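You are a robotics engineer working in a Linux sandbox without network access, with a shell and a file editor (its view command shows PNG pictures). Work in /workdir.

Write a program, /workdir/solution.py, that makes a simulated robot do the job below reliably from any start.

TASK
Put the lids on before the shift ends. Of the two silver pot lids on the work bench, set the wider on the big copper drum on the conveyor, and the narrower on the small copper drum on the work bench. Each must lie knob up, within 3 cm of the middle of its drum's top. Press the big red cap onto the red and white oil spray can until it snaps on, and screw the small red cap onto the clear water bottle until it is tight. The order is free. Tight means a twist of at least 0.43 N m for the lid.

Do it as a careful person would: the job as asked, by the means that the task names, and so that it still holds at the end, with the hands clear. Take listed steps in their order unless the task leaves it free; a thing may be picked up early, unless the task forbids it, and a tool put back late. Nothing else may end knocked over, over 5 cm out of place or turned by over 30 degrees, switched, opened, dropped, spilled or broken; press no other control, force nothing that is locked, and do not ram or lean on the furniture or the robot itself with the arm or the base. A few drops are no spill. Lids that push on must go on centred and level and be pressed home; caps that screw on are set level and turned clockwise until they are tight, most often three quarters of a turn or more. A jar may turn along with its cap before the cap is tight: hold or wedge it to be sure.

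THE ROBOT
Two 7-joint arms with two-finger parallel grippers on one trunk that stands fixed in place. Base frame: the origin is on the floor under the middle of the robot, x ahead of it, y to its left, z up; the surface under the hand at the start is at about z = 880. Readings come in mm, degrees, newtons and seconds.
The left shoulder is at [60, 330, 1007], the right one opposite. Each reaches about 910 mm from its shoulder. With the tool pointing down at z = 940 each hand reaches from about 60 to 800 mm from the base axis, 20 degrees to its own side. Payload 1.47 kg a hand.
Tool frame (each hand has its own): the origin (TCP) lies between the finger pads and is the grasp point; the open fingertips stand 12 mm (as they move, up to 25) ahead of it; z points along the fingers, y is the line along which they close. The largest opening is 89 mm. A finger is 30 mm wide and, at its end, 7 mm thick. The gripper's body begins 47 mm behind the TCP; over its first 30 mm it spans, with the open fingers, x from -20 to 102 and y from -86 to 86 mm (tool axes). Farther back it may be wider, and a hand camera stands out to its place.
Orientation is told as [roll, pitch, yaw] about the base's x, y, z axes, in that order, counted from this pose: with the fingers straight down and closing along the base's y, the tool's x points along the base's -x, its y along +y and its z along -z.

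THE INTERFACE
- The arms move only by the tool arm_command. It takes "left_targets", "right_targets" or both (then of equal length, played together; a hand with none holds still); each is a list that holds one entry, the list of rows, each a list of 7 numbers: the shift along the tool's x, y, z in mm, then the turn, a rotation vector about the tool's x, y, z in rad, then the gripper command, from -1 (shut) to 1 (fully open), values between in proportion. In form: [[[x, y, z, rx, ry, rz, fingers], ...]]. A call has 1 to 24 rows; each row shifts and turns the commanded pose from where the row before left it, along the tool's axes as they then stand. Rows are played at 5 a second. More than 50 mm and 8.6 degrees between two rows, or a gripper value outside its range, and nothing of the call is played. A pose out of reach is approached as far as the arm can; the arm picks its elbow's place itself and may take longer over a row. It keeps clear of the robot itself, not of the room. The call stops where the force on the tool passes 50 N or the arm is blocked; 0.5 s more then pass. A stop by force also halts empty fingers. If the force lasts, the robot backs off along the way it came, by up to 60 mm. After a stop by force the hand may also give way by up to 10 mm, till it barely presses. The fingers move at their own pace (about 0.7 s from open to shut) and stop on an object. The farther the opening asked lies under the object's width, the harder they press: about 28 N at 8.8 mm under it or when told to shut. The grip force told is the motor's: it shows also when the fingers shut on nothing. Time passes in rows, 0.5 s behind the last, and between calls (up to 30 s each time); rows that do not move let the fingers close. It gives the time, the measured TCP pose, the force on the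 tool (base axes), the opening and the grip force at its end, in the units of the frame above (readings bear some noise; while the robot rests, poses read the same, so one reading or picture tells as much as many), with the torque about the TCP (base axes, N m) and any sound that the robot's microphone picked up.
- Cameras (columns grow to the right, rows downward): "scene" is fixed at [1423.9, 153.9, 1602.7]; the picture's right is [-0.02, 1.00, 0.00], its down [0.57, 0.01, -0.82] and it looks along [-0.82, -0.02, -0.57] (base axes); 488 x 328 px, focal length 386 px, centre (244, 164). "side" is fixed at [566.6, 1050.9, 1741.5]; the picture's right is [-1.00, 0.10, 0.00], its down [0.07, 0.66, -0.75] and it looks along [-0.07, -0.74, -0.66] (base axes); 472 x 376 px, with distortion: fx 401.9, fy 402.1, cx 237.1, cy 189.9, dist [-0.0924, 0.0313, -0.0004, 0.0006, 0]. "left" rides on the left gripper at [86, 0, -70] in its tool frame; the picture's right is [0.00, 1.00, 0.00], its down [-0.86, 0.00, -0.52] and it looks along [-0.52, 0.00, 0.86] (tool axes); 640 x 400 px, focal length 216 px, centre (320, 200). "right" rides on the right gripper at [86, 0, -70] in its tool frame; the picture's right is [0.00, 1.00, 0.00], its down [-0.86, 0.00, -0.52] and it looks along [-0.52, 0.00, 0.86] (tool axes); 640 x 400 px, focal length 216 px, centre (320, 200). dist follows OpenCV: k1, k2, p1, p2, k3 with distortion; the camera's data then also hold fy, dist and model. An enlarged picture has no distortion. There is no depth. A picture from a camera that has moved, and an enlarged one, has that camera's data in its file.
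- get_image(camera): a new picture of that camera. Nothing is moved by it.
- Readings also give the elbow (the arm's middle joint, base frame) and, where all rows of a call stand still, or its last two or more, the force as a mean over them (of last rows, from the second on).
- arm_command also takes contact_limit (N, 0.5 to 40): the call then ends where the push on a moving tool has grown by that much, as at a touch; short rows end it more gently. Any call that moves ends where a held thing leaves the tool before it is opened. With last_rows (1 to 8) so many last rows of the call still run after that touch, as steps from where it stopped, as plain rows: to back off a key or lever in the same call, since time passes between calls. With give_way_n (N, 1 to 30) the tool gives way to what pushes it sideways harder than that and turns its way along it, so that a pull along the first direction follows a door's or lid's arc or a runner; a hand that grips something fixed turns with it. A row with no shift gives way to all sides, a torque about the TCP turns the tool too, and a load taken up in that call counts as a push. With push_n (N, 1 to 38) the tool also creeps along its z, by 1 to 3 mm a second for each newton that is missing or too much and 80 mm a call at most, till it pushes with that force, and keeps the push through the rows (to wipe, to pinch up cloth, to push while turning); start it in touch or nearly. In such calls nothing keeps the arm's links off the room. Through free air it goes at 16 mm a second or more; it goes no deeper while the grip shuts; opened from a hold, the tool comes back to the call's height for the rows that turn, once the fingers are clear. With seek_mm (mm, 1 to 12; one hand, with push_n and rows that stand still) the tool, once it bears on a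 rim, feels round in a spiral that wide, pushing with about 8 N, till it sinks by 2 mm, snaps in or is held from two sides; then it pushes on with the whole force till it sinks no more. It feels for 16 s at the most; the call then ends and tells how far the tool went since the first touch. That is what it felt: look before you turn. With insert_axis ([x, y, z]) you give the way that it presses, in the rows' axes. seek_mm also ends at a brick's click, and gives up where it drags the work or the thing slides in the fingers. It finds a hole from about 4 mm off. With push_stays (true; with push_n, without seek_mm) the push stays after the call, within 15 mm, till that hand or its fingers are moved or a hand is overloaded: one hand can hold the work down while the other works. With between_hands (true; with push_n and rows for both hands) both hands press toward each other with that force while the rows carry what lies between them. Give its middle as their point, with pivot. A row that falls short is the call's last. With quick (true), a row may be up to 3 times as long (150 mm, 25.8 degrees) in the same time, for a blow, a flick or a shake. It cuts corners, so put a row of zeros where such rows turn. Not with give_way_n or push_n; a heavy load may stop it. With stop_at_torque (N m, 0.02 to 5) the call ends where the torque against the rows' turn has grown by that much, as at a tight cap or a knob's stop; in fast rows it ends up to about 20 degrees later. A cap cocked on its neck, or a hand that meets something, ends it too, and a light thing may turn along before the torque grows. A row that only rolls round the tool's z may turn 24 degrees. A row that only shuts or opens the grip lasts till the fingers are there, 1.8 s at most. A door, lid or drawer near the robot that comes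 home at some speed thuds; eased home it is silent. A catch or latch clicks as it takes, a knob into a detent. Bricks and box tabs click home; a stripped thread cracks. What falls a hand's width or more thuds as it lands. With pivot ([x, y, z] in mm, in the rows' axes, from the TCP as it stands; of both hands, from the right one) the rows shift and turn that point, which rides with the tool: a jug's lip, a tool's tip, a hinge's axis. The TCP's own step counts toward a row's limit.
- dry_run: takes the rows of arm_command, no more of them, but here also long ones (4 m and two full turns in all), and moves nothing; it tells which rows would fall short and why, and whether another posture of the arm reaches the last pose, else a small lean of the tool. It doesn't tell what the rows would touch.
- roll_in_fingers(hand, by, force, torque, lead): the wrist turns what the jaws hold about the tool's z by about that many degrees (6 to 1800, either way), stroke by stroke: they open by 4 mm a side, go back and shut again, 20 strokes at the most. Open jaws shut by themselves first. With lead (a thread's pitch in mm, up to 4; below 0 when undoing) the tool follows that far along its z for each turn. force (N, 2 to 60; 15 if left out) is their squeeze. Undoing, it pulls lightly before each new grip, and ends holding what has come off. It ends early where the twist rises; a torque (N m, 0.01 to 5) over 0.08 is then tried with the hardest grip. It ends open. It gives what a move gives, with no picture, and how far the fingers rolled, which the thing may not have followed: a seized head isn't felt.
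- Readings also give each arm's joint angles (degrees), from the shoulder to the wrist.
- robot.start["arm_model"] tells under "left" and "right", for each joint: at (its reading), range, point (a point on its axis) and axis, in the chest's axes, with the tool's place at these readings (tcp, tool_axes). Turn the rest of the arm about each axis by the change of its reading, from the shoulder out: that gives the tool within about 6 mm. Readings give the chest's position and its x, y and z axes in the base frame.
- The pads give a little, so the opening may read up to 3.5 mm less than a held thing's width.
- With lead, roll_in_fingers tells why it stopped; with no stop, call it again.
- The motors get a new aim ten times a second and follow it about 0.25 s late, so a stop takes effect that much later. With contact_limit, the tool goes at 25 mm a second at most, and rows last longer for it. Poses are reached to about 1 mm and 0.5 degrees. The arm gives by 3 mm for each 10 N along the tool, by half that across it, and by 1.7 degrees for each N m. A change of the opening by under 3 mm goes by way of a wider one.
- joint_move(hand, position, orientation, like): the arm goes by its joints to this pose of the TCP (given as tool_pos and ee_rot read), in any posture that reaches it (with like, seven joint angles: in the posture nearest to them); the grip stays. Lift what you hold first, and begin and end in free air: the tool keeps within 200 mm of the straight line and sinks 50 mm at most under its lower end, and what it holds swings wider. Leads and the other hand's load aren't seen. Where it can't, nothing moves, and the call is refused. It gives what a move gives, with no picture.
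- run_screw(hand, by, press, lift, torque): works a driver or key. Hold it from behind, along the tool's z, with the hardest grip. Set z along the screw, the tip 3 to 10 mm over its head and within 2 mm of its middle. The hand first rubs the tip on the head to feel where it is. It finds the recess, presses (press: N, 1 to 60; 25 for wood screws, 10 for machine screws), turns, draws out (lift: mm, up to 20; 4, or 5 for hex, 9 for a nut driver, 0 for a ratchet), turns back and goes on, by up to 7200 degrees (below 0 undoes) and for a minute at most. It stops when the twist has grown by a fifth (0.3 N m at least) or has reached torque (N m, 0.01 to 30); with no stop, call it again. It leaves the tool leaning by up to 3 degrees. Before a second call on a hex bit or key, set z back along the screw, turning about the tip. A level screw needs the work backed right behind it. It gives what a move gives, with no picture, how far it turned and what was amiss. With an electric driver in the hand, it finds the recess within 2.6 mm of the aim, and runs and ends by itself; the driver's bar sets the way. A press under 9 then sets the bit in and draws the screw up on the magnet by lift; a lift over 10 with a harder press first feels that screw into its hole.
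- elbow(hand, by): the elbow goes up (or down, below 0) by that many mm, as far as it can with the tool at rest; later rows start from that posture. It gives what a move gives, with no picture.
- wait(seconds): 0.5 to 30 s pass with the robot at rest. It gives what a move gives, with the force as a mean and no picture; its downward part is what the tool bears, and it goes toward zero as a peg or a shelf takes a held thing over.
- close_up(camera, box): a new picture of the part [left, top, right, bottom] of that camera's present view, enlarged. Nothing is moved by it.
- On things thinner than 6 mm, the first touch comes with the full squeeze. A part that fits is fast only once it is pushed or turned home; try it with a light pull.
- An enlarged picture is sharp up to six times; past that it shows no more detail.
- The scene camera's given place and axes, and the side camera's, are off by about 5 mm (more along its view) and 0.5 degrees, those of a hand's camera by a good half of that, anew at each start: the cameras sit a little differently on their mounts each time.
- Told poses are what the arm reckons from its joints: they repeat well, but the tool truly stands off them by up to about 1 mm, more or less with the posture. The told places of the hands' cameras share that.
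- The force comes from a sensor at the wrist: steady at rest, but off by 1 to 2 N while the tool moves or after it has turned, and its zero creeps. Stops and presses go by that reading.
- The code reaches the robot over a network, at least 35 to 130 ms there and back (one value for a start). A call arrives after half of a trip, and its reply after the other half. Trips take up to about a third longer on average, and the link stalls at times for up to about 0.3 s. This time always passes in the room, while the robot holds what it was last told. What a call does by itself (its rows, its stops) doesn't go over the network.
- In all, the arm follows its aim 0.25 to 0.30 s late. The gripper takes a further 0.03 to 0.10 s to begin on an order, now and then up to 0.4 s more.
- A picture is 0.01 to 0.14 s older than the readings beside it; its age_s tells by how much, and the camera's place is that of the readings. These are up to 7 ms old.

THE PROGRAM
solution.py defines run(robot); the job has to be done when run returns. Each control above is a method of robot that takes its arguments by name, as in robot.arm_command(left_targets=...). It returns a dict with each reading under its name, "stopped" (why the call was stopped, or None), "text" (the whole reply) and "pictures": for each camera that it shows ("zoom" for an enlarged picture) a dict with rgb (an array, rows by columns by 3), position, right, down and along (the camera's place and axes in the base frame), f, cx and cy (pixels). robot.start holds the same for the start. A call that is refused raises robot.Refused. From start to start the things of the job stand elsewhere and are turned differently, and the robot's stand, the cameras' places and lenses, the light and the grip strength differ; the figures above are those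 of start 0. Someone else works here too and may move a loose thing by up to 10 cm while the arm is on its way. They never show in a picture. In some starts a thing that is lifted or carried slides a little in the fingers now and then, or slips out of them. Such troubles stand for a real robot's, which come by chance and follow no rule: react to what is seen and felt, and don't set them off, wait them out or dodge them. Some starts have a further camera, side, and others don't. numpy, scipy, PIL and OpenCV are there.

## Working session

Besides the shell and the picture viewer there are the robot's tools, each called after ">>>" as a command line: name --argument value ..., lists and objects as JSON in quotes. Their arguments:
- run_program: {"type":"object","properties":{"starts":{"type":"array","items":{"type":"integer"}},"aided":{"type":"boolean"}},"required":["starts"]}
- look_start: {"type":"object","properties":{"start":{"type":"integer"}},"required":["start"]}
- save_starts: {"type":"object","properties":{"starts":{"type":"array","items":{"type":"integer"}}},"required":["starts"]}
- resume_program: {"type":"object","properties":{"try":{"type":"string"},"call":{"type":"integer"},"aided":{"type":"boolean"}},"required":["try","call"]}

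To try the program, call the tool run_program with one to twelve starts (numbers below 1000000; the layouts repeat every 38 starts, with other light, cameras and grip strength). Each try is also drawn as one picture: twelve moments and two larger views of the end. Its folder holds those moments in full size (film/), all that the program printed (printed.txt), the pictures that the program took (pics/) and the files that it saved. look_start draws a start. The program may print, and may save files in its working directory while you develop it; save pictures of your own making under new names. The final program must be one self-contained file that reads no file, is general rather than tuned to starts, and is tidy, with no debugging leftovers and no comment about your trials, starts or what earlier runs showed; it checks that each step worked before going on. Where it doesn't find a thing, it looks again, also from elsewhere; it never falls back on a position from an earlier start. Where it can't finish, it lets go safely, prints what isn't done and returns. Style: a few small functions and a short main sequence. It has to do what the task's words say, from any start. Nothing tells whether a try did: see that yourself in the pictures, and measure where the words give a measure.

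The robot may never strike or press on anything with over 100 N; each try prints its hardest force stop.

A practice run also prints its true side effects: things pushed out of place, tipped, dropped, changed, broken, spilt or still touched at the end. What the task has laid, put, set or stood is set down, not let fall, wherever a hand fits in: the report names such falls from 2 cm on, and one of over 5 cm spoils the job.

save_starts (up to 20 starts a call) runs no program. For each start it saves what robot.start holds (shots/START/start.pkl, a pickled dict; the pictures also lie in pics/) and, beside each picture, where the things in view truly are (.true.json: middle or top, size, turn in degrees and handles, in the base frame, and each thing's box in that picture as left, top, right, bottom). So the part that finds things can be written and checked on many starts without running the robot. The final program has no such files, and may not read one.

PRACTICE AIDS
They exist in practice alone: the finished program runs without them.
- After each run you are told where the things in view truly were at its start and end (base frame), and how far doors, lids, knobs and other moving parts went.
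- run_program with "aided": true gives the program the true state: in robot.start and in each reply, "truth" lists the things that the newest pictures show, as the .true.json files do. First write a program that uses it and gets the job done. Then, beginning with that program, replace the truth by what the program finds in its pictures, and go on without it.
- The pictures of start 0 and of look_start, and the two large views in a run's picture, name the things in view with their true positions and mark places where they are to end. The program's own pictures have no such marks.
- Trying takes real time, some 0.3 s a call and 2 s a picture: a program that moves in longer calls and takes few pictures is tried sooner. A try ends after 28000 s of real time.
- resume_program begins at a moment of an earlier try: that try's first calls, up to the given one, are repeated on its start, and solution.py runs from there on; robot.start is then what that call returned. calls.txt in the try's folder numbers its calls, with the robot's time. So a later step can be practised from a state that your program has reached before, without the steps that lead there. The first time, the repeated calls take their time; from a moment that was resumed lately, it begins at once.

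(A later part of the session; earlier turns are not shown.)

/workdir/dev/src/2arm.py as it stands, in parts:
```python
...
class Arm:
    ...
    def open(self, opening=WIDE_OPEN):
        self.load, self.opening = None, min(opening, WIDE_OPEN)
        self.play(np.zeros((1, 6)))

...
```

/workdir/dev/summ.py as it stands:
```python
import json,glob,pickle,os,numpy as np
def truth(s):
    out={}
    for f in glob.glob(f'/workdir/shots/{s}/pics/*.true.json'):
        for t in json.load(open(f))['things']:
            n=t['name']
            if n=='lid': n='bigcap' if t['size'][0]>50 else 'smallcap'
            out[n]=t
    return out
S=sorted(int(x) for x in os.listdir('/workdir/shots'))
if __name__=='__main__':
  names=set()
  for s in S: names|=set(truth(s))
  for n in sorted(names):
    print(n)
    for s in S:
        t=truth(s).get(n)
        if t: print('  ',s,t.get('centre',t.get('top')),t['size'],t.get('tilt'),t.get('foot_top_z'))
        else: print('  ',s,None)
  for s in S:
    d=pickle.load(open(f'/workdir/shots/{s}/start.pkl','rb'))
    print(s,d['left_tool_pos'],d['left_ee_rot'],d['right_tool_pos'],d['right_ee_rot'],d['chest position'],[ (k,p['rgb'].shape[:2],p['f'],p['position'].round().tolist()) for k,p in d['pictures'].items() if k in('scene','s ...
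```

```bash
cd /workdir; ls -la . dev dev/src; for f in dev/src/*.py; do echo "=== $f"; cat $f; done; cat dev/t5.py
```

```text
.:
total 36
drwxr-xr-x  7 agent agent 4096 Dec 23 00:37 .
drwxr-xr-x 22 root  root  4096 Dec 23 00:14 ..
drwxr-xr-x  4 agent agent 4096 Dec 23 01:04 dev
drwxr-xr-x  2 agent agent 4096 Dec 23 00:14 pics
drwxr-xr-x 11 agent agent 4096 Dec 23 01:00 runs
drwxr-xr-x 39 agent agent 4096 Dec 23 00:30 shots
-rw-r--r--  1 agent agent 1548 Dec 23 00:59 solution.py
drwxr-xr-x  3 agent agent 4096 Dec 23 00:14 start0

dev:
total 12260
drwxr-xr-x 4 agent agent    4096 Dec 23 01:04 .
drwxr-xr-x 7 agent agent    4096 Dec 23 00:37 ..
drwxr-xr-x 2 agent agent    4096 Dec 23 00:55 __pycache__
-rw-r--r-- 1 agent agent 3569198 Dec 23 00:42 carve.pkl
-rw-r--r-- 1 agent agent    2358 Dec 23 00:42 carve.py
-rw-r--r-- 1 agent agent    3923 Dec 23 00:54 kin0.py
-rwxr-xr-x 1 agent agent     480 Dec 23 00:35 m.py
-rw-r--r-- 1 agent agent  596839 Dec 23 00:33 m_left_0.jpg
-rw-r--r-- 1 agent agent  564458 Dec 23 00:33 m_left_1.jpg
-rw-r--r-- 1 agent agent  591340 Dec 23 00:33 m_left_2.jpg
-rw-r--r-- 1 agent agent  635500 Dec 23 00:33 m_left_3.jpg
-rw-r--r-- 1 agent agent   81007 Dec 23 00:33 m_left_4.jpg
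-rw-r--r-- 1 agent agent  577716 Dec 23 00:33 m_right_0.jpg
-rw-r--r-- 1 agent agent  601426 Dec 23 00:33 m_right_1.jpg
-rw-r--r-- 1 agent agent  578564 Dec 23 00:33 m_right_2.jpg
-rw-r--r-- 1 agent agent  526563 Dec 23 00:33 m_right_3.jpg
-rw-r--r-- 1 agent agent   68831 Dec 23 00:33 m_right_4.jpg
-rw-r--r-- 1 agent agent  587526 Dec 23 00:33 m_scene_0.jpg
-rw-r--r-- 1 agent agent  633539 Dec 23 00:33 m_scene_1.jpg
-rw-r--r-- 1 agent agent  608072 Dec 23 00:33 m_scene_2.jpg
-rw-r--r-- 1 agent agent   58694 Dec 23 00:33 m_scene_3.jpg
-rw-r--r-- 1 agent agent  596324 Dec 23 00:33 m_side_0.jpg
-rw-r--r-- 1 agent agent  601731 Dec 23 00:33 m_side_1.jpg
-rw-r--r-- 1 agent agent  622733 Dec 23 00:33 m_side_2.jpg
-rw-r--r-- 1 agent agent   60557 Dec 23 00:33 m_side_3.jpg
-rw-r--r-- 1 agent agent     779 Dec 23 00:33 mont.py
-rw-r--r-- 1 agent agent    1919 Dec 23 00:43 ov.py
drwxr-xr-x 2 agent agent    4096 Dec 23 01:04 src
-rw-r--r-- 1 agent agent    1017 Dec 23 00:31 summ.py
-rw-r--r-- 1 agent agent   31028 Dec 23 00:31 summ.txt
-rw-r--r-- 1 agent agent    1136 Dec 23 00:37 t1.py
-rw-r--r-- 1 agent agent    1215 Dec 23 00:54 t2.py
-rw-r--r-- 1 agent agent     608 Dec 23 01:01 t3.py
-rw-r--r-- 1 agent agent    2371 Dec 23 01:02 t4.py
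-rw-r--r-- 1 agent agent    2330 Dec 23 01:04 t5.py
-rw-r--r-- 1 agent agent  255990 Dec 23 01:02 v.jpg
-rw-r--r-- 1 agent agent    3371 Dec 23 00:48 xl.py

dev/src:
total 32
drwxr-xr-x 2 agent agent 4096 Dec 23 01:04 .
drwxr-xr-x 4 agent agent 4096 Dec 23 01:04 ..
-rw-r--r-- 1 agent agent  608 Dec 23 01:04 0head.py
-rw-r--r-- 1 agent agent 1626 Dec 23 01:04 1things.py
-rw-r--r-- 1 agent agent 7958 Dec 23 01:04 2arm.py
-rw-r--r-- 1 agent agent 4723 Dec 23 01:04 3plan.py
=== dev/src/0head.py
"""Put the pot lids on the copper drums and the red caps on the spray can and the bottle.

Lengths are in mm, angles in degrees.  A pose of a hand is (x, y, z, heading, pitch): the
fingers point toward the heading, pitch degrees below level, and close along a level line.
"""
from collections import namedtuple

import cv2
import numpy as np
from scipy.optimize import least_squares
from scipy.spatial.transform import Rotation

BENCH = 880.0
UP = np.array([0.0, 0.0, 1.0])
WIDE_OPEN = 89.0
TIGHT = 0.43
RANDOM = np.random.default_rng(0)


class Trouble(Exception):
    """A step did not go as planned."""


=== dev/src/1things.py
# ---------------------------------------------------------------- the things of the job

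class Thing:
    """A round thing that stands upright.

    body:  its bulk, as cylinders (radius, top) that stand on its foot
    marks: what it is recognised by, as cylinders (colour, radius, bottom, top)
    grip:  how it is taken from above, as (width, height of the TCP over its foot)
    """

    def __init__(self, name, body, marks, grip=(0, 0)):
        self.name, self.body, self.marks = name, body, marks
        self.width, self.grip_height = grip
        self.radius, self.height = np.max(body, axis=0)
        self.foot = None
        self.home = None

    def solids(self, foot=None):
        x, y, z = self.foot if foot is None else foot
        return np.array([[x, y, z + top / 2, top / 2, radius, 0] for radius, top in self.body])


def pot_lid(name, radius):
    return Thing(name, [(radius, 12), (0.8 * radius, 28), (20, 62)],
                 [('bright', radius, 1, 2)], grip=(38, 55))


def drum(name, radius, height):
    return Thing(name, [(1.08 * radius, height)], [('copper', radius, 6, height - 4)])


def gaps(a, b):
    """Distances between solids: upright cylinders (x, y, z, half height, radius, padding)."""
    a, b = a[..., None, :].astype(np.float32), b.astype(np.float32)
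    across = np.sqrt((a[..., 0] - b[:, 0]) ** 2 + (a[..., 1] - b[:, 1]) ** 2) - a[..., 4] - b[:, 4]
    above = np.abs(a[..., 2] - b[:, 2]) - a[..., 3] - b[:, 3]
    outside = np.sqrt(np.maximum(across, 0) ** 2 + np.maximum(above, 0) ** 2)
    return outside + np.minimum(np.maximum(across, above), 0) - a[..., 5] - b[:, 5]


=== dev/src/2arm.py
# ---------------------------------------------------------------- the arms

# Chains of balls (x, y, z, radius) that enclose links 1 to 6 of the right arm, measured from
# its shoulder with all joints at zero.  The left arm is its mirror image.
LINKS = [
    [(0, 0, -60, 54), (0, -8, 0, 56)],
    [(0, 75, 0, 54), (0, 75, 115, 52), (0, 0, 120, 50), (0, 0, 190, 48)],
    [(22, 18, 245, 44), (52, 25, 293, 50)],
    [(52, -20, 293, 48), (52, -68, 293, 50), (-25, -68, 380, 50), (-25, 0, 390, 47),
     (-25, 0, 480, 46)],
    [(-25, -20, 510, 42), (-25, -55, 570, 40), (-25, -58, 635, 44)],
    [(-25, -20, 635, 44), (-25, 22, 635, 45), (-101, 0, 630, 47), (-101, 0, 740, 42)],
]
POST = np.array([[-95, 0, 1300, 600, 70, 0]])


def frame(pose):
    """The 4 x 4 tool frames of poses."""
    pose = np.asarray(pose, float)
    h, p = np.radians(pose[..., 3]), np.radians(pose[..., 4])
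    out = np.zeros(pose.shape[:-1] + (4, 4))
    out[..., :3, 0] = np.stack([np.cos(h) * np.sin(p), np.sin(h) * np.sin(p), np.cos(p)], -1)
    out[..., :2, 1] = np.stack([np.sin(h), -np.cos(h)], -1)
    out[..., :3, 2] = np.stack([np.cos(h) * np.cos(p), np.sin(h) * np.cos(p), -np.sin(p)], -1)
    out[..., :3, 3], out[..., 3, 3] = pose[..., :3], 1
    return out


def shifted(pose, up=0.0, back=0.0):
    """The pose raised, and drawn back level against its heading."""
    h = np.radians(pose[3])
    return pose + np.array([-back * np.cos(h), -back * np.sin(h), up, 0, 0])


def beads(chain):
    """A chain of balls filled in so that they overlap."""
    chain = np.array(chain, float)
    return np.vstack([np.linspace(a, b, int(np.linalg.norm(b - a) / 48) + 1, endpoint=False)
                      for a, b in zip(chain, chain[1:])] + [chain[-1]])


def hand_balls(opening):
    """Balls that enclose the camera, the gripper's body and the fingers, in tool axes."""
    half = np.vstack([beads([(0, 24, -110, 34), (0, 28, -72, 26)]),
                      beads([(0, 40 + 0.3 * opening, -58, 21), (0, opening / 2, 4, 17)])])
    return np.vstack([half, half * [1, -1, 1, 1], [(60, 0, -105, 18), (92, 0, -80, 26)]])


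class Arm:
    """One arm: a model of its links, and the moves that it makes."""

    def __init__(self, cell, side):
        self.cell, self.side = cell, side
        self.sign = 1 if side == 'left' else -1
        self.ready = np.array([380, 430 * self.sign, 1280, 95 * self.sign, 90.0])
        self.opening = WIDE_OPEN
        self.load = None
        self.mount = np.zeros(6)
        model, chest = cell.now['arm_model'][side], np.array(cell.now['chest position'])
        self.at, self.limits = np.array(model['at']), np.array(model['range']).T
        self.points, self.axes = np.array(model['point']) + chest, np.array(model['axis'])
        self.shoulder = self.points[0]
        self.tool = np.eye(4)
        self.tool[:3] = np.column_stack([*model['tool_axes'], model['tcp'] + chest])
        self.balls = [beads(chain) for chain in LINKS]
        for balls, link in zip(self.balls, self.links(np.zeros((1, 7)))[0]):
            upright = balls[:, :3] * [1, -self.sign, 1] + self.shoulder
            balls[:, :3] = (upright - link[:3, 3]) @ link[:3, :3]

    def reading(self, name):
        return np.array(self.cell.now[f'{self.side}_{name}'])

    def frame(self):
        out = np.eye(4)
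        out[:3, :3] = Rotation.from_euler('xyz', self.reading('ee_rot'), degrees=True).as_matrix()
        out[:3, 3] = self.reading('tool_pos')
        return out * [-1, 1, -1, 1]

    def bearing(self, point):
        return np.degrees(np.arctan2(point[1] - self.shoulder[1], point[0] - self.shoulder[0]))

    def distance(self, point):
        return np.linalg.norm(point[..., :2] - self.shoulder[:2], axis=-1)

    def pose(self):
        """The measured pose, its heading counted the way that the last joint is wound."""
        tool = self.frame()
        wound = self.bearing(tool[:3, 3]) + self.sign * self.reading('joint angles')[6]
        heading = (np.degrees(np.arctan2(tool[0, 1], -tool[1, 1])) - wound + 180) % 360 - 180
        return np.r_[tool[:3, 3], wound + heading, np.degrees(np.arctan2(-tool[2, 2], tool[2, 0]))]

    def links(self, joints):
        """For each row of joint angles, how each link has moved from the model's posture."""
        angle = np.radians(joints - self.at)[..., None, None]
        cross = np.cross(np.eye(3), self.axes[:, None])
        out = np.tile(np.eye(4), (len(joints), 7, 1, 1))
        out[..., :3, :3] += np.sin(angle) * cross + (1 - np.cos(angle)) * (cross @ cross)
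        out[..., :3, 3] = self.points - (out[..., :3, :3] @ self.points[..., None])[..., 0]
        for j in range(1, 7):
            out[:, j] = out[:, j - 1] @ out[:, j]
        return out

    def follow(self, joints, poses):
        """Where the least joint motion toward nearby poses leads, and by how much it misses."""
        goal = frame(poses)
        for _ in range(3):
            links = self.links(joints)
            tool = links[:, 6] @ self.tool
            axes = (links[..., :3, :3] @ self.axes[..., None])[..., 0]
            points = (links[..., :3, :3] @ self.points[..., None])[..., 0] + links[..., :3, 3]
            rates = np.concatenate([np.cross(axes, tool[:, None, :3, 3] - points), 300 * axes], 2)
            turn = np.cross(tool[:, :3, :3], goal[:, :3, :3], axis=1).sum(2) / 2
            error = np.concatenate([(goal - tool)[:, :3, 3], 300 * turn], 1)[..., None]
            step = rates @ np.linalg.solve(rates.transpose(0, 2, 1) @ rates + 20 * np.eye(6), error)
            joints = joints + np.degrees(step[..., 0])
        return joints, np.linalg.norm(error, axis=(1, 2))

    def solids(self, joints, load=None):
        """For each row of joint angles, solids that enclose the arm, the hand and its load."""
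        links = self.links(np.atleast_2d(joints))
        links[:, 6] = links[:, 6] @ self.tool
        parts = []
        for link, balls in zip(links.swapaxes(0, 1), self.balls + [hand_balls(self.opening)]):
            part = np.zeros((len(link), len(balls), 6))
            part[..., :3] = balls[:, :3] @ link[:, :3, :3].swapaxes(1, 2) + link[:, None, :3, 3]
            part[..., 5] = balls[:, 3]
            parts.append(part)
        if load:
            parts.append(np.tile(load.solids(-load.grip_height * UP), (len(links), 1, 1)))
            parts[-1][..., :3] += links[:, 6, None, :3, 3]
        return np.concatenate(parts, 1)

    def play(self, rows, **options):
        """Play rows; tell whether they ran to their end."""
        fingers = -1.0 if self.load else 2 * self.opening / WIDE_OPEN - 1
        rows = [[*map(float, row), fingers] for row in rows]
        reply = self.cell.call('arm_command', **{f'{self.side}_targets': [rows]}, **options)
        if self.load and self.reading('finger_gap') < 6:
            lost, self.load = self.load, None
            raise Trouble(f'the {lost.name} is not in the fingers')
        if reply['stopped'] and not options:
            raise Trouble(reply['stopped'])
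        return not reply['stopped']

    def move(self, goal, step=32.0, **options):
        """Go straight to a pose in rows of about step mm; tell whether the hand got there."""
        start = self.pose()
        count = int(max(np.linalg.norm((goal - start)[:3]) / step,
                        np.linalg.norm((goal - start)[3:]) / 7)) + 1
        frames = frame(np.linspace(start, goal, count + 1))
        frames[0] = self.frame()
        steps = np.linalg.inv(frames[:-1]) @ frames[1:]
        rows = np.c_[steps[:, :3, 3], Rotation.from_matrix(steps[:, :3, :3]).as_rotvec()]
        return all(self.play(part, **options) for part in np.array_split(rows, (count + 23) // 24))

    def open(self, opening=WIDE_OPEN):
        self.load, self.opening = None, min(opening, WIDE_OPEN)
        self.play(np.zeros((1, 6)))

    def grip(self, thing):
        self.load, self.opening = thing, thing.width
        self.play(np.zeros((2, 6)))


=== dev/src/3plan.py
# ---------------------------------------------------------------- planning

Plan = namedtuple('Plan', 'score arm route work sweep blockers')


def trace(arm, joints, paths, groups, load):
    """Predict how the arm runs along paths of poses.

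    Returns the postures on the way, and for each path its least gap to each group of solids
    and a cost, which is infinite where the arm can't follow.
    """
    solids, starts = np.vstack(groups), np.cumsum([0] + [len(g) for g in groups[:-1]])
    least = np.full((len(paths), len(groups)), 1e3)
    cost, slack, postures = np.zeros(len(paths)), np.full(len(paths), 25.0), [joints]
    for a, b in zip(paths.swapaxes(0, 1), paths.swapaxes(0, 1)[1:]):
        length = np.linalg.norm((b - a) / [28, 28, 28, 9, 9], axis=1)
        count = int(length.max()) + 1
        for part in np.arange(1, count + 1) / count:
            live, joints = np.isfinite(cost), joints.copy()
            joints[live], miss = arm.follow(joints[live], (a + part * (b - a))[live])
            body = arm.solids(joints[live], load)
            near = np.minimum.reduceat(gaps(body, solids).min(1), starts, axis=1)
            least[live] = np.minimum(least[live], near)
            lowest = np.where(body[..., 5] > 25, body[..., 2] - body[..., 5], 2e3).min(1)
            cost[live] += np.where((miss > 1) | (lowest < BENCH + 15), np.inf, 0)
            swing = np.abs(joints - postures[-1]).max(1)
            room = np.minimum(joints - arm.limits[0], arm.limits[1] - joints).min(1)
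            slack = np.minimum(slack, room + 25 * (len(postures) < 3))
            cost += np.where((swing > 3 + 22 * length / count) | (slack < 8), np.inf, swing / 25)
            postures.append(joints)
        cost += length / 4
    return np.stack(postures, 1), least, cost + (25 - slack) / 2


def routes(arm, goals):
    """A random way from the present pose to each goal: up, by way of a pose between, down."""
    count = len(goals)
    start = np.tile(arm.pose(), (count, 1))
    first, last = start.copy(), goals.copy()
    spread = RANDOM.choice([0, 0.3, 1], (count, 1))
    level = np.maximum(RANDOM.uniform(BENCH + 50, BENCH + 380, count), goals[:, 2] - 120)
    first[:, 2], last[:, 2] = np.maximum(first[:, 2], level), np.maximum(last[:, 2], level)
    for pose in first, last:
        inward = (arm.shoulder[:2] - pose[:, :2]) / arm.distance(pose)[:, None]
        rise = pose[:, 2] - (start if pose is first else goals)[:, 2]
        pose[:, :2] += inward * (rise * RANDOM.choice([0, 0.5, 1], count))[:, None]
    between = (first + last) / 2 + spread * RANDOM.normal([0, 0, 30, 0, 0], [70, 70, 40, 25, 20],
                                                         (count, 5))
    between[:, 4] = np.minimum(between[:, 4], 95)
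    return np.stack([start, first, between, last, goals], 1)


def plan(arm, options, touched=(), load=None, movable=(), margin=8.0, tries=150):
    """The best of several sequences of poses, with a route to its first pose; or None.

    Within a sequence the hand may come up to the touched things and carries the load.
    Movable things may be in the way, at a price; the plan names them as its blockers.
    """
    cell = arm.cell
    things = [t for t in cell.loose() if t is not arm.load]
    other = cell.other(arm)
    fixed = np.vstack([POST, other.solids(other.reading('joint angles'))[0, 1::2] + np.eye(6)[5] * 12])
    groups = [t.solids() for t in things] + [fixed]
    soft = np.array([t in movable for t in things] + [False])
    spared = np.array([t in touched for t in things] + [False])

    def merit(least, cost):
        blocked = soft & (least < margin + 10)
        gap = np.where(blocked, 1e3, least).min(1)
        return np.where(gap < margin, -np.inf, np.minimum(gap, 45) - cost), blocked

    works = np.array(options)[np.arange(max(tries, len(options))) % len(options)]
    ways = routes(arm, works[:, 0])
    joints = np.tile(arm.reading('joint angles'), (len(ways), 1))
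    on_way, least, cost = trace(arm, joints, ways, groups, arm.load)
    score, blocked = merit(least, cost)
    keep = np.flatnonzero(np.isfinite(score))
    if not len(keep):
        return None
    at_work, least, cost = trace(arm, on_way[keep, -1], works[keep], groups, load or arm.load)
    more, also = merit(np.where(spared, 1e3, least), cost)
    blocked = blocked[keep] | also
    score = score[keep] + more - 100 * blocked.sum(1)
    best = score.argmax()
    if not np.isfinite(score[best]):
        return None
    sweep = np.vstack([*arm.solids(on_way[keep[best]]), *arm.solids(at_work[best], load)])
    return Plan(score[best], arm, ways[keep[best], 1:], works[keep[best]], sweep,
                [t for t, hit in zip(things, blocked[best]) if hit])


import sys,time; sys.path.insert(0,'/workdir/dev')
from summ import *
exec(''.join(open(f'/workdir/dev/src/{n}.py').read() for n in('0head','1things','2arm','3plan')))
np.set_printoptions(precision=0,suppress=True,linewidth=200)
class C:
    def loose(s): return s.things
    def other(s,a): return s.left if a is s.right else s.right
for s in S[int(sys.argv[1]):-1:2]:
    c=C(); c.now=d=pickle.load(open(f'/workdir/shots/{s}/start.pkl','rb')); t=truth(s)
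    c.left,c.right=Arm(c,'left'),Arm(c,'right')
    q7=(d['left_joint angles'][6],d['right_joint angles'][6])
    for a in(c.left,c.right):
        q=np.array([[-20,-13,0,76,0,117,75.]])
        for i in range(5): q,m=a.follow(q,a.ready[None])
        d[a.side+'_joint angles']=q[0]; d[a.side+'_tool_pos']=a.ready[:3]; d[a.side+'_ee_rot']=[0,0,a.ready[3]-180]
    W,N,SD,BD=pot_lid('wide',87.5),pot_lid('narrow',70),drum('sd',100,120),drum('bd',120,144)
    can=Thing('can',[(33,176)],[]); bot=Thing('bottle',[(38,175),(28,205),(18,247)],[])
    c.things=[W,N,SD,BD,can,bot]
    for th,n in zip(c.things,['metal lid','small pot lid','drum small top','second copper drum top','penetrating oil can','rinse water bottle']):
        th.foot=np.r_[t[n].get('centre',t[n].get('top'))[:2],880]
    t0=time.time(); a=c.left; opts=[]
    for o in range(-70,71,10):
        g=shifted(np.r_[bot.foot+130*UP,a.bearing(bot.foot)+o,6],back=4); opts.append([shifted(g,130,85),shifted(g,0,85),g])
    p=plan(a,opts,[bot],movable=[can],margin=15,tries=240)
    print(s,q7,'hold',p and (round(p.score),round(p.work[-1,3]-a.bearing(bot.foot)),[b.name for b in p.blockers]),round(time.time()-t0,1),end=' ')
    for a in(c.left,c.right):
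        D=a.distance(BD.foot)
        if D>905: continue
        opts=[]; t0=time.time()
        for pitch in (22,26,32,38):
          for o in range(-60,61,15):
            g=np.r_[W.foot+55*UP,a.bearing(W.foot)+o,pitch]; e=shifted(np.r_[BD.foot+199*UP,a.bearing(BD.foot),pitch],back=max(0,D-884))
            opts.append([shifted(g,70,20),g,shifted(g,180,20),shifted(e,36,10),e])
        p=plan(a,opts,[W,BD],load=W,movable=[can,bot],margin=15,tries=240)
        print('| lid',a.side,round(D),p and (round(p.score),round(p.work[1,3]-a.bearing(W.foot)),int(p.work[1,4]),[b.name for b in p.blockers]),round(time.time()-t0,1),end=' ')
    print(flush=True)
```

```bash
cd /workdir; cat dev/kin0.py; echo ======; cat dev/xl.py; echo ======; cat dev/summ.py; echo =====; cat dev/m.py dev/mont.py; echo =====; cat solution.py
```

```text
import numpy as np
from scipy.spatial.transform import Rotation as Rot
DOWN=np.diag([-1.,1,-1])
def skew(a): return np.array([[0,-a[2],a[1]],[a[2],0,-a[0]],[-a[1],a[0],0]])
class Kin:
    def __init__(s,start,hand):
        m=start['arm_model'][hand]; c=np.array(start['chest position'])
        s.at=np.array(m['at']); s.lim=np.array(m['range']); s.pt=np.array(m['point'])+c
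        s.ax=np.array(m['axis']); s.ax/=np.linalg.norm(s.ax,axis=1)[:,None]
        s.T0=np.eye(4); s.T0[:3,:3]=Rot.from_matrix(np.array(m['tool_axes']).T).as_matrix(); s.T0[:3,3]=np.array(m['tcp'])+c
    def links(s,Q):
        Q=np.atleast_2d(Q); T=np.tile(np.eye(4),(len(Q),1,1)); out=[]
        for j in range(7):
            a=np.radians(Q[:,j]-s.at[j])[:,None,None]; K=skew(s.ax[j])
            E=np.tile(np.eye(4),(len(Q),1,1)); E[:,:3,:3]+=np.sin(a)*K+(1-np.cos(a))*(K@K)
            E[:,:3,3]=s.pt[j]-E[:,:3,:3]@s.pt[j]; T=T@E; out.append(T)
        return np.stack(out,1)
    def fk(s,Q): return s.links(Q)[:,6]@s.T0
    def jac(s,Q):
        L=s.links(Q); T=L[:,6]@s.T0
        ax=np.einsum('njab,jb->nja',L[:,:,:3,:3],s.ax); pt=np.einsum('njab,jb->nja',L[:,:,:3,:3],s.pt)+L[:,:,:3,3]
        return T,np.concatenate([np.cross(ax,T[:,None,:3,3]-pt),ax*300],2).transpose(0,2,1),pt,ax
    def ik(s,G,Q,n=40):
        Q=np.array(np.atleast_2d(Q),float)
        for i in range(n):
            T,J,_,_=s.jac(Q)
            e=np.concatenate([G[...,:3,3]-T[:,:3,3],300*Rot.from_matrix(G[...,:3,:3]@T[:,:3,:3].transpose(0,2,1)).as_rotvec()],1)
            d=np.degrees((J.transpose(0,2,1)@np.linalg.solve(J@J.transpose(0,2,1)+100*np.eye(6),e[...,None]))[...,0])
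            d/=np.maximum(1,np.abs(d).max(1,keepdims=True)/25)
            Q=np.clip(Q+d,s.lim[:,0],s.lim[:,1])
        return Q,np.linalg.norm(e,axis=1)
def pose(p,R):
    T=np.eye(4); T[:3,:3]=R; T[:3,3]=p; return T
def read_pose(r,h): return pose(r[h+'_tool_pos'],Rot.from_euler('xyz',r[h+'_ee_rot'],degrees=True).as_matrix()@DOWN)
def aim(yaw,pitch=90,roll=0):
    "tool z points to heading yaw, pitch below level; roll 0 = camera on top / outward"
    return Rot.from_euler('ZYZ',[yaw,90+pitch,180+roll],degrees=True).as_matrix()
LINKS=[[(0,0,-110,56),(0,-8,0,56)],
 [(0,75,0,54),(0,75,115,52),(0,0,120,50),(0,0,190,48)],
 [(22,18,245,44),(52,25,293,50)],
 [(52,-20,293,48),(52,-68,293,50),(-25,-68,380,50),(-25,0,390,47),(-25,0,480,46)],
 [(-25,-20,510,42),(-25,-55,570,40),(-25,-58,635,44)],
 [(-25,-20,635,44),(-25,22,635,45),(-101,0,630,47),(-101,0,740,42)]]
HAND=[[(0,25,-110,34),(0,28,-72,26)],[(0,-25,-110,34),(0,-28,-72,26)],[(45,0,-115,12),(92,0,-80,26)],[(0,66,-62,22),(0,52,0,16)],[(0,-66,-62,22),(0,-52,0,16)]]
def chain(c):
    c=np.array(c,float); return np.unique(np.concatenate([np.linspace(a,b,int(np.linalg.norm((b-a)[:3])/45)+2) for a,b in zip(c,c[1:])]),axis=0)
def spheres(k,Q):
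    L=k.links(Q); Z=np.linalg.inv(k.links(np.zeros(7))[0]); P=[];R=[]
    for j,c in enumerate(LINKS):
        c=chain(c); T=L[:,j]@Z[j]; P.append((c[:,:3]*[1,-np.sign(k.pt[0,1]),1]+k.pt[0])@T[:,:3,:3].transpose(0,2,1)+T[:,None,:3,3]); R.append(c[:,3])
    T=L[:,6]@k.T0
    for c in HAND:
        c=chain(c); P.append(c[:,:3]@T[:,:3,:3].transpose(0,2,1)+T[:,None,:3,3]); R.append(c[:,3])
    return np.concatenate(P,1),np.concatenate(R)
def clear(k,Q,obs):
    P,R=spheres(k,Q); obs=np.array(obs,float)
    dr=np.linalg.norm(P[:,:,None,:2]-obs[:,:2],axis=-1)-obs[:,2]; dz=P[:,:,None,2]-obs[:,3]
    d=np.hypot(np.maximum(dr,0),np.maximum(dz,0))+np.minimum(np.maximum(dr,dz),0)-R[:,None]
    return np.minimum(d.min((1,2)),(P[:,4:,2]-R[4:]-880).min(1))
def trace(k,Q,G,n=30):
    A=k.fk(Q); rv=Rot.from_matrix(A[:,:3,:3].transpose(0,2,1)@G[:,:3,:3]).as_rotvec(); out=[];E=0
    for t in np.linspace(0,1,n+1)[1:]:
        T=A*(1-t)+G*t; T[:,:3,:3]=A[:,:3,:3]@Rot.from_rotvec(rv*t).as_matrix()
        Q,e=k.ik(T,Q,4); out.append(Q); E=np.maximum(E,e)
    return np.array(out),E
======
import sys,time; sys.path.insert(0,'/workdir/dev')
from kin0 import *
np.set_printoptions(precision=1,suppress=True,linewidth=200)
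def proj(p,X):
    d=np.asarray(X,float)-p['position']; z=d@p['along']
    return np.stack([p['cx']+p['f']*(d@p['right'])/z,p['cy']+p['f']*(d@p['down'])/z],-1),z
class X:
    def __init__(s,robot):
        s.robot=robot; s.r=robot.start
        import pickle; d=robot.start if 'arm_model' in robot.start else pickle.load(open('/workdir/shots/0/start.pkl','rb'))
        s.k={h:Kin(d,h) for h in('left','right')}; s.g={h:(-1 if s.r[h+'_finger_force']>5 else s.r[h+'_finger_gap']/44.4-1) for h in s.k}
    def log(s,tag,h,r):
        s.r=r
        extra=[l for l in r['text'].split('\n') if not l.startswith(('left_','right_','chest','time_s')) and 'joints allow' not in l]
        print(f"[{r['time_s']}] {tag} {h[0]} pos{r[h+'_tool_pos']} rot{r[h+'_ee_rot']} F{r.get(h+'_mean force',r[h+'_contact_force'])} M{r[h+'_ft_torque']} gap {r[h+'_finger_gap']} gf {r[h+'_finger_force']} q{np.round(r[h+'_joint angles']).astype(int).tolist()}",(r['stopped'] or '')[:75],[e for e in extra if e!=r['stopped']] or '')
        return r
    def q(s,h): return np.array(s.r[h+'_joint angles'])
    def T(s,h): return read_pose(s.r,h)
    def jq(s,h,q,tag='jq'):
        T=s.k[h].fk(q)[0]
        try: return s.log(tag,h,s.robot.joint_move(hand=h,position=T[:3,3].tolist(),orientation=Rot.from_matrix(T[:3,:3]@DOWN).as_euler('xyz',degrees=True).tolist(),like=[float(a) for a in q]))
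        except s.robot.Refused as e: print('REFUSED',h,q,e)
    def jT(s,h,T,seed=None,tag='jT'):
        q,e=s.k[h].ik(T,s.q(h) if seed is None else seed,80)
        if e[0]>1: print('ik err',e)
        return s.jq(h,q[0],tag)
    def line(s,h,T,step=25,tag='line',frm=None,rstep=6,**kw):
        A=s.T(h) if frm is None else frm
        rv=Rot.from_matrix(A[:3,:3].T@T[:3,:3]).as_rotvec(); d=T[:3,3]-A[:3,3]
        n=int(min(24,max(1,np.ceil(np.linalg.norm(d)/step),np.ceil(np.degrees(np.linalg.norm(rv))/rstep))))
        rows=[[*((A[:3,:3]@Rot.from_rotvec(rv*i/n).as_matrix()).T@d/n).tolist(),*(rv/n).tolist(),s.g[h]] for i in range(n)]
        return s.rows(h,rows,tag,**kw)
    def rows(s,h,rows,tag='rows',**kw):
        return s.log(tag,h,s.robot.arm_command(**{h+'_targets':[rows]},**kw))
    def shift(s,h,d,**kw):
        T=s.T(h); T[:3,3]+=d; return s.line(h,T,**kw)
    def grip(s,h,g):
        s.g[h]=g; return s.rows(h,[[0,0,0,0,0,0,g]]*2,'grip')
    def zoom(s,cam,X,R):
        p=s.robot.start['pictures'].get(cam) if cam in('scene','side') else None
        if p is None: p=s.robot.get_image(camera=cam)['pictures'][cam]
        (u,v),z=proj(p,X); h=R*p['f']/z; H,W=p['rgb'].shape[:2]
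        r=s.robot.close_up(camera=cam,box=[max(0,int(u-h)),max(0,int(v-h)),min(W,int(u+h)),min(H,int(v+h))]); return r
    def truth(s,r=None,only=None):
        r=r or s.robot.get_image(camera='side'); out={}
        for t in r.get('truth',[]):
            n=t['name']
            if n=='lid': n='bigcap' if max(t['size'])>50 else 'smallcap'
            out[n]=t
            if only and any(o in n for o in only): print('   T',n,{k:v for k,v in t.items() if k not in('name','box','size')})
        return out
    def go(s,h,T,**kw): return s.line(h,T,step=35,rstep=8,**kw)
    def home(s):
        s.jq('left',[0,-30,0,90,0,120,0]); s.jq('right',[0,-30,0,90,0,120,0])
======
import json,glob,pickle,os,numpy as np
def truth(s):
    out={}
    for f in glob.glob(f'/workdir/shots/{s}/pics/*.true.json'):
        for t in json.load(open(f))['things']:
            n=t['name']
            if n=='lid': n='bigcap' if t['size'][0]>50 else 'smallcap'
            out[n]=t
    return out
S=sorted(int(x) for x in os.listdir('/workdir/shots'))
if __name__=='__main__':
  names=set()
  for s in S: names|=set(truth(s))
  for n in sorted(names):
    print(n)
    for s in S:
        t=truth(s).get(n)
        if t: print('  ',s,t.get('centre',t.get('top')),t['size'],t.get('tilt'),t.get('foot_top_z'))
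        else: print('  ',s,None)
  for s in S:
    d=pickle.load(open(f'/workdir/shots/{s}/start.pkl','rb'))
    print(s,d['left_tool_pos'],d['left_ee_rot'],d['right_tool_pos'],d['right_ee_rot'],d['chest position'],[ (k,p['rgb'].shape[:2],p['f'],p['position'].round().tolist()) for k,p in d['pictures'].items() if k in('scene','side')], d['pictures']['left']['f'],d['pictures']['left']['rgb'].shape)
=====
#!/usr/bin/env python3
# usage: m.py out cols scale files...
import sys,cv2,numpy as np,os
sys.path.insert(0,'/workdir/dev')
from mont import mont
out,cols,sc=sys.argv[1],int(sys.argv[2]),float(sys.argv[3])
ims=[]
for f in sys.argv[4:]:
    im=cv2.imread(f); im=cv2.resize(im,None,fx=sc,fy=sc,interpolation=cv2.INTER_AREA if sc<1 else cv2.INTER_CUBIC)
    cv2.putText(im,os.path.basename(f)[:-4],(3,14),0,0.45,(0,255,255),1); ims.append(im)
cv2.imwrite(out,mont(ims,cols),[1,92])
import sys,cv2,numpy as np
sys.path.insert(0,'/workdir/dev')
from summ import S
def mont(ims,cols):
    h=max(i.shape[0] for i in ims); w=max(i.shape[1] for i in ims)
    rows=(len(ims)+cols-1)//cols
    out=np.zeros((rows*h,cols*w,3),np.uint8)
    for k,i in enumerate(ims):
        out[k//cols*h:k//cols*h+i.shape[0],k%cols*w:k%cols*w+i.shape[1]]=i
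    return out
if __name__=='__main__':
  for cam in ['scene','side','left','right']:
    n=12 if cam in('scene','side') else 9
    for j in range(0,len(S),n):
        ims=[]
        for s in S[j:j+n]:
            im=cv2.imread(f'/workdir/shots/{s}/pics/000_{cam}.png'); cv2.putText(im,str(s),(5,25),0,0.8,(0,255,255),2); ims.append(im)
        cv2.imwrite(f'/workdir/dev/m_{cam}_{j//n}.jpg',mont(ims,4 if n==12 else 3),[1,92])
=====
import sys; sys.path.insert(0,'/workdir/dev')
from xl import *
import pickle
def P(v): return pose(v[:3],aim(v[3],v[4]))
def run(robot):
    x=X(robot); rec=[]; cur={}
    def path(h,b,parts=2):
        a=cur[h]; b=np.array(b,float); n=int(np.ceil(max(np.linalg.norm((b-a)[:3])/35,np.linalg.norm((b-a)[3:])/7)/parts))
        for i in range(parts):
            Ts=[P(v) for v in np.linspace(a+(b-a)*i/parts,a+(b-a)*(i+1)/parts,n+1)]
            rows=[]
            for A,B in zip(Ts,Ts[1:]):
                D=np.linalg.inv(A)@B; rows.append([*D[:3,3].tolist(),*Rot.from_matrix(D[:3,:3]).as_rotvec().tolist(),1])
            q0=x.q(h); x.rows(h,rows); rec.append((h,q0,Ts,x.q(h),x.T(h)))
        cur[h]=b
    def elb(h):
        q0=x.q(h); x.log('elbow',h,robot.elbow(hand=h,by=200)); rec.append((h,q0,None,x.q(h),x.T(h)))
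    def ready(h):
        s=1 if h=='left' else -1
        cur[h]=np.array([380,430*s,1280,95*s,90.]); x.jT(h,P(cur[h]),[-17,-20,0,80,0,120,-80])
    ready('left'); ready('right')
    h='left'
    path(h,[400,50,1250,-20,60]); elb(h); path(h,[350,-290,1200,-30,6]); elb(h)
    path(h,[400,50,1250,-20,60]); ready(h)
    path(h,[400,50,1250,-70,60]); path(h,[420,-250,1200,-100,6]); elb(h)
    path(h,[400,50,1250,-70,60]); ready(h)
    path(h,[450,300,1250,20,60]); path(h,[560,200,1150,20,25]); elb(h)
    path(h,[650,100,1200,-21,25]); path(h,[880,15,1130,-21,25]); path(h,[883,14,1090,-21,25],1); elb(h)
    path(h,[860,20,1160,-21,25],1); path(h,[650,100,1250,-21,40]); ready(h)
    pickle.dump(rec,open('rec.pkl','wb'))
```

```bash
cd /workdir; python3 dev/m.py dev/v.jpg 2 1.5 start0/pics/000_scene.png start0/pics/000_side.png start0/pics/000_left.png start0/pics/000_right.png; ls runs runs/011*; python3 -c "
import pickle;d=pickle.load(open('shots/0/start.pkl','rb'));print(d.keys());print(d['arm_model']['left']);print({k:v for k,v in d['pictures']['side'].items() if k!='rgb'})"
```

```text
runs:
003_start0
004_start0
005_start0
006_start0
007_start0
008_start0
009_start2
010_start2
011_start2

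runs/011_start2:
calls.txt
film
film.png
pics
printed.txt
rec.pkl
solution.py
dict_keys(['stopped', 'text', 'time_s', 'left_tool_pos', 'left_ee_rot', 'left_contact_force', 'left_ft_torque', 'left_finger_gap', 'left_finger_force', 'left_joint angles', 'left_elbow', 'right_tool_pos', 'right_ee_rot', 'right_contact_force', 'right_ft_torque', 'right_finger_gap', 'right_finger_force', 'right_joint angles', 'right_elbow', 'chest position', 'chest axes', 'pictures', 'arm_model'])
{'at': [58.29, -30.71, -20.15, 97.19, -10.91, 111.58, -143.3], 'range': [[-175.0, 175.0], [-116.0, 118.0], [-175.0, 175.0], [-3.0, 181.0], [-175.0, 175.0], [-95.0, 178.0], [-175.0, 175.0]], 'point': [[60.0, 330.0, 0.0], [60.0, 330.0, 0.0], [-18.7, 457.3, 251.9], [19.0, 430.8, 277.1], [260.6, 268.9, 473.9], [260.6, 268.9, 473.9], [321.5, 223.5, 376.9]], 'axis': [[0.0, 0.0, -1.0], [0.8507, 0.5257, 0.0], [0.2685, -0.4345, -0.8597], [0.6429, 0.7455, -0.176], [-0.7453, 0.5558, -0.3682], [0.5978, 0.8016, 0.0001], [-0.0004, 0.0002, 1.0]], 'slides': [False, False, False, False, False, False, False], 'tcp': [321.6, 223.4, 227.2], 'tool_axes': [[-1.0, 0.0003, -0.0004], [0.0003, 1.0, -0.0002], [0.0004, -0.0002, -1.0]]}
{'position': array([ 566.6, 1050.9, 1741.5]), 'right': array([-0.9952,  0.0982,  0.    ]), 'down': array([ 0.0652,  0.6608, -0.7477]), 'along': array([-0.0734, -0.7441, -0.664 ]), 'f': 401.9, 'cx': 237.1, 'cy': 189.9, 'fy': 402.1, 'dist': array([-0.0924,  0.0313, -0.0004,  0.0006,  0.    ]), 'model': 'radial', 'age_s': 0.025}
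```

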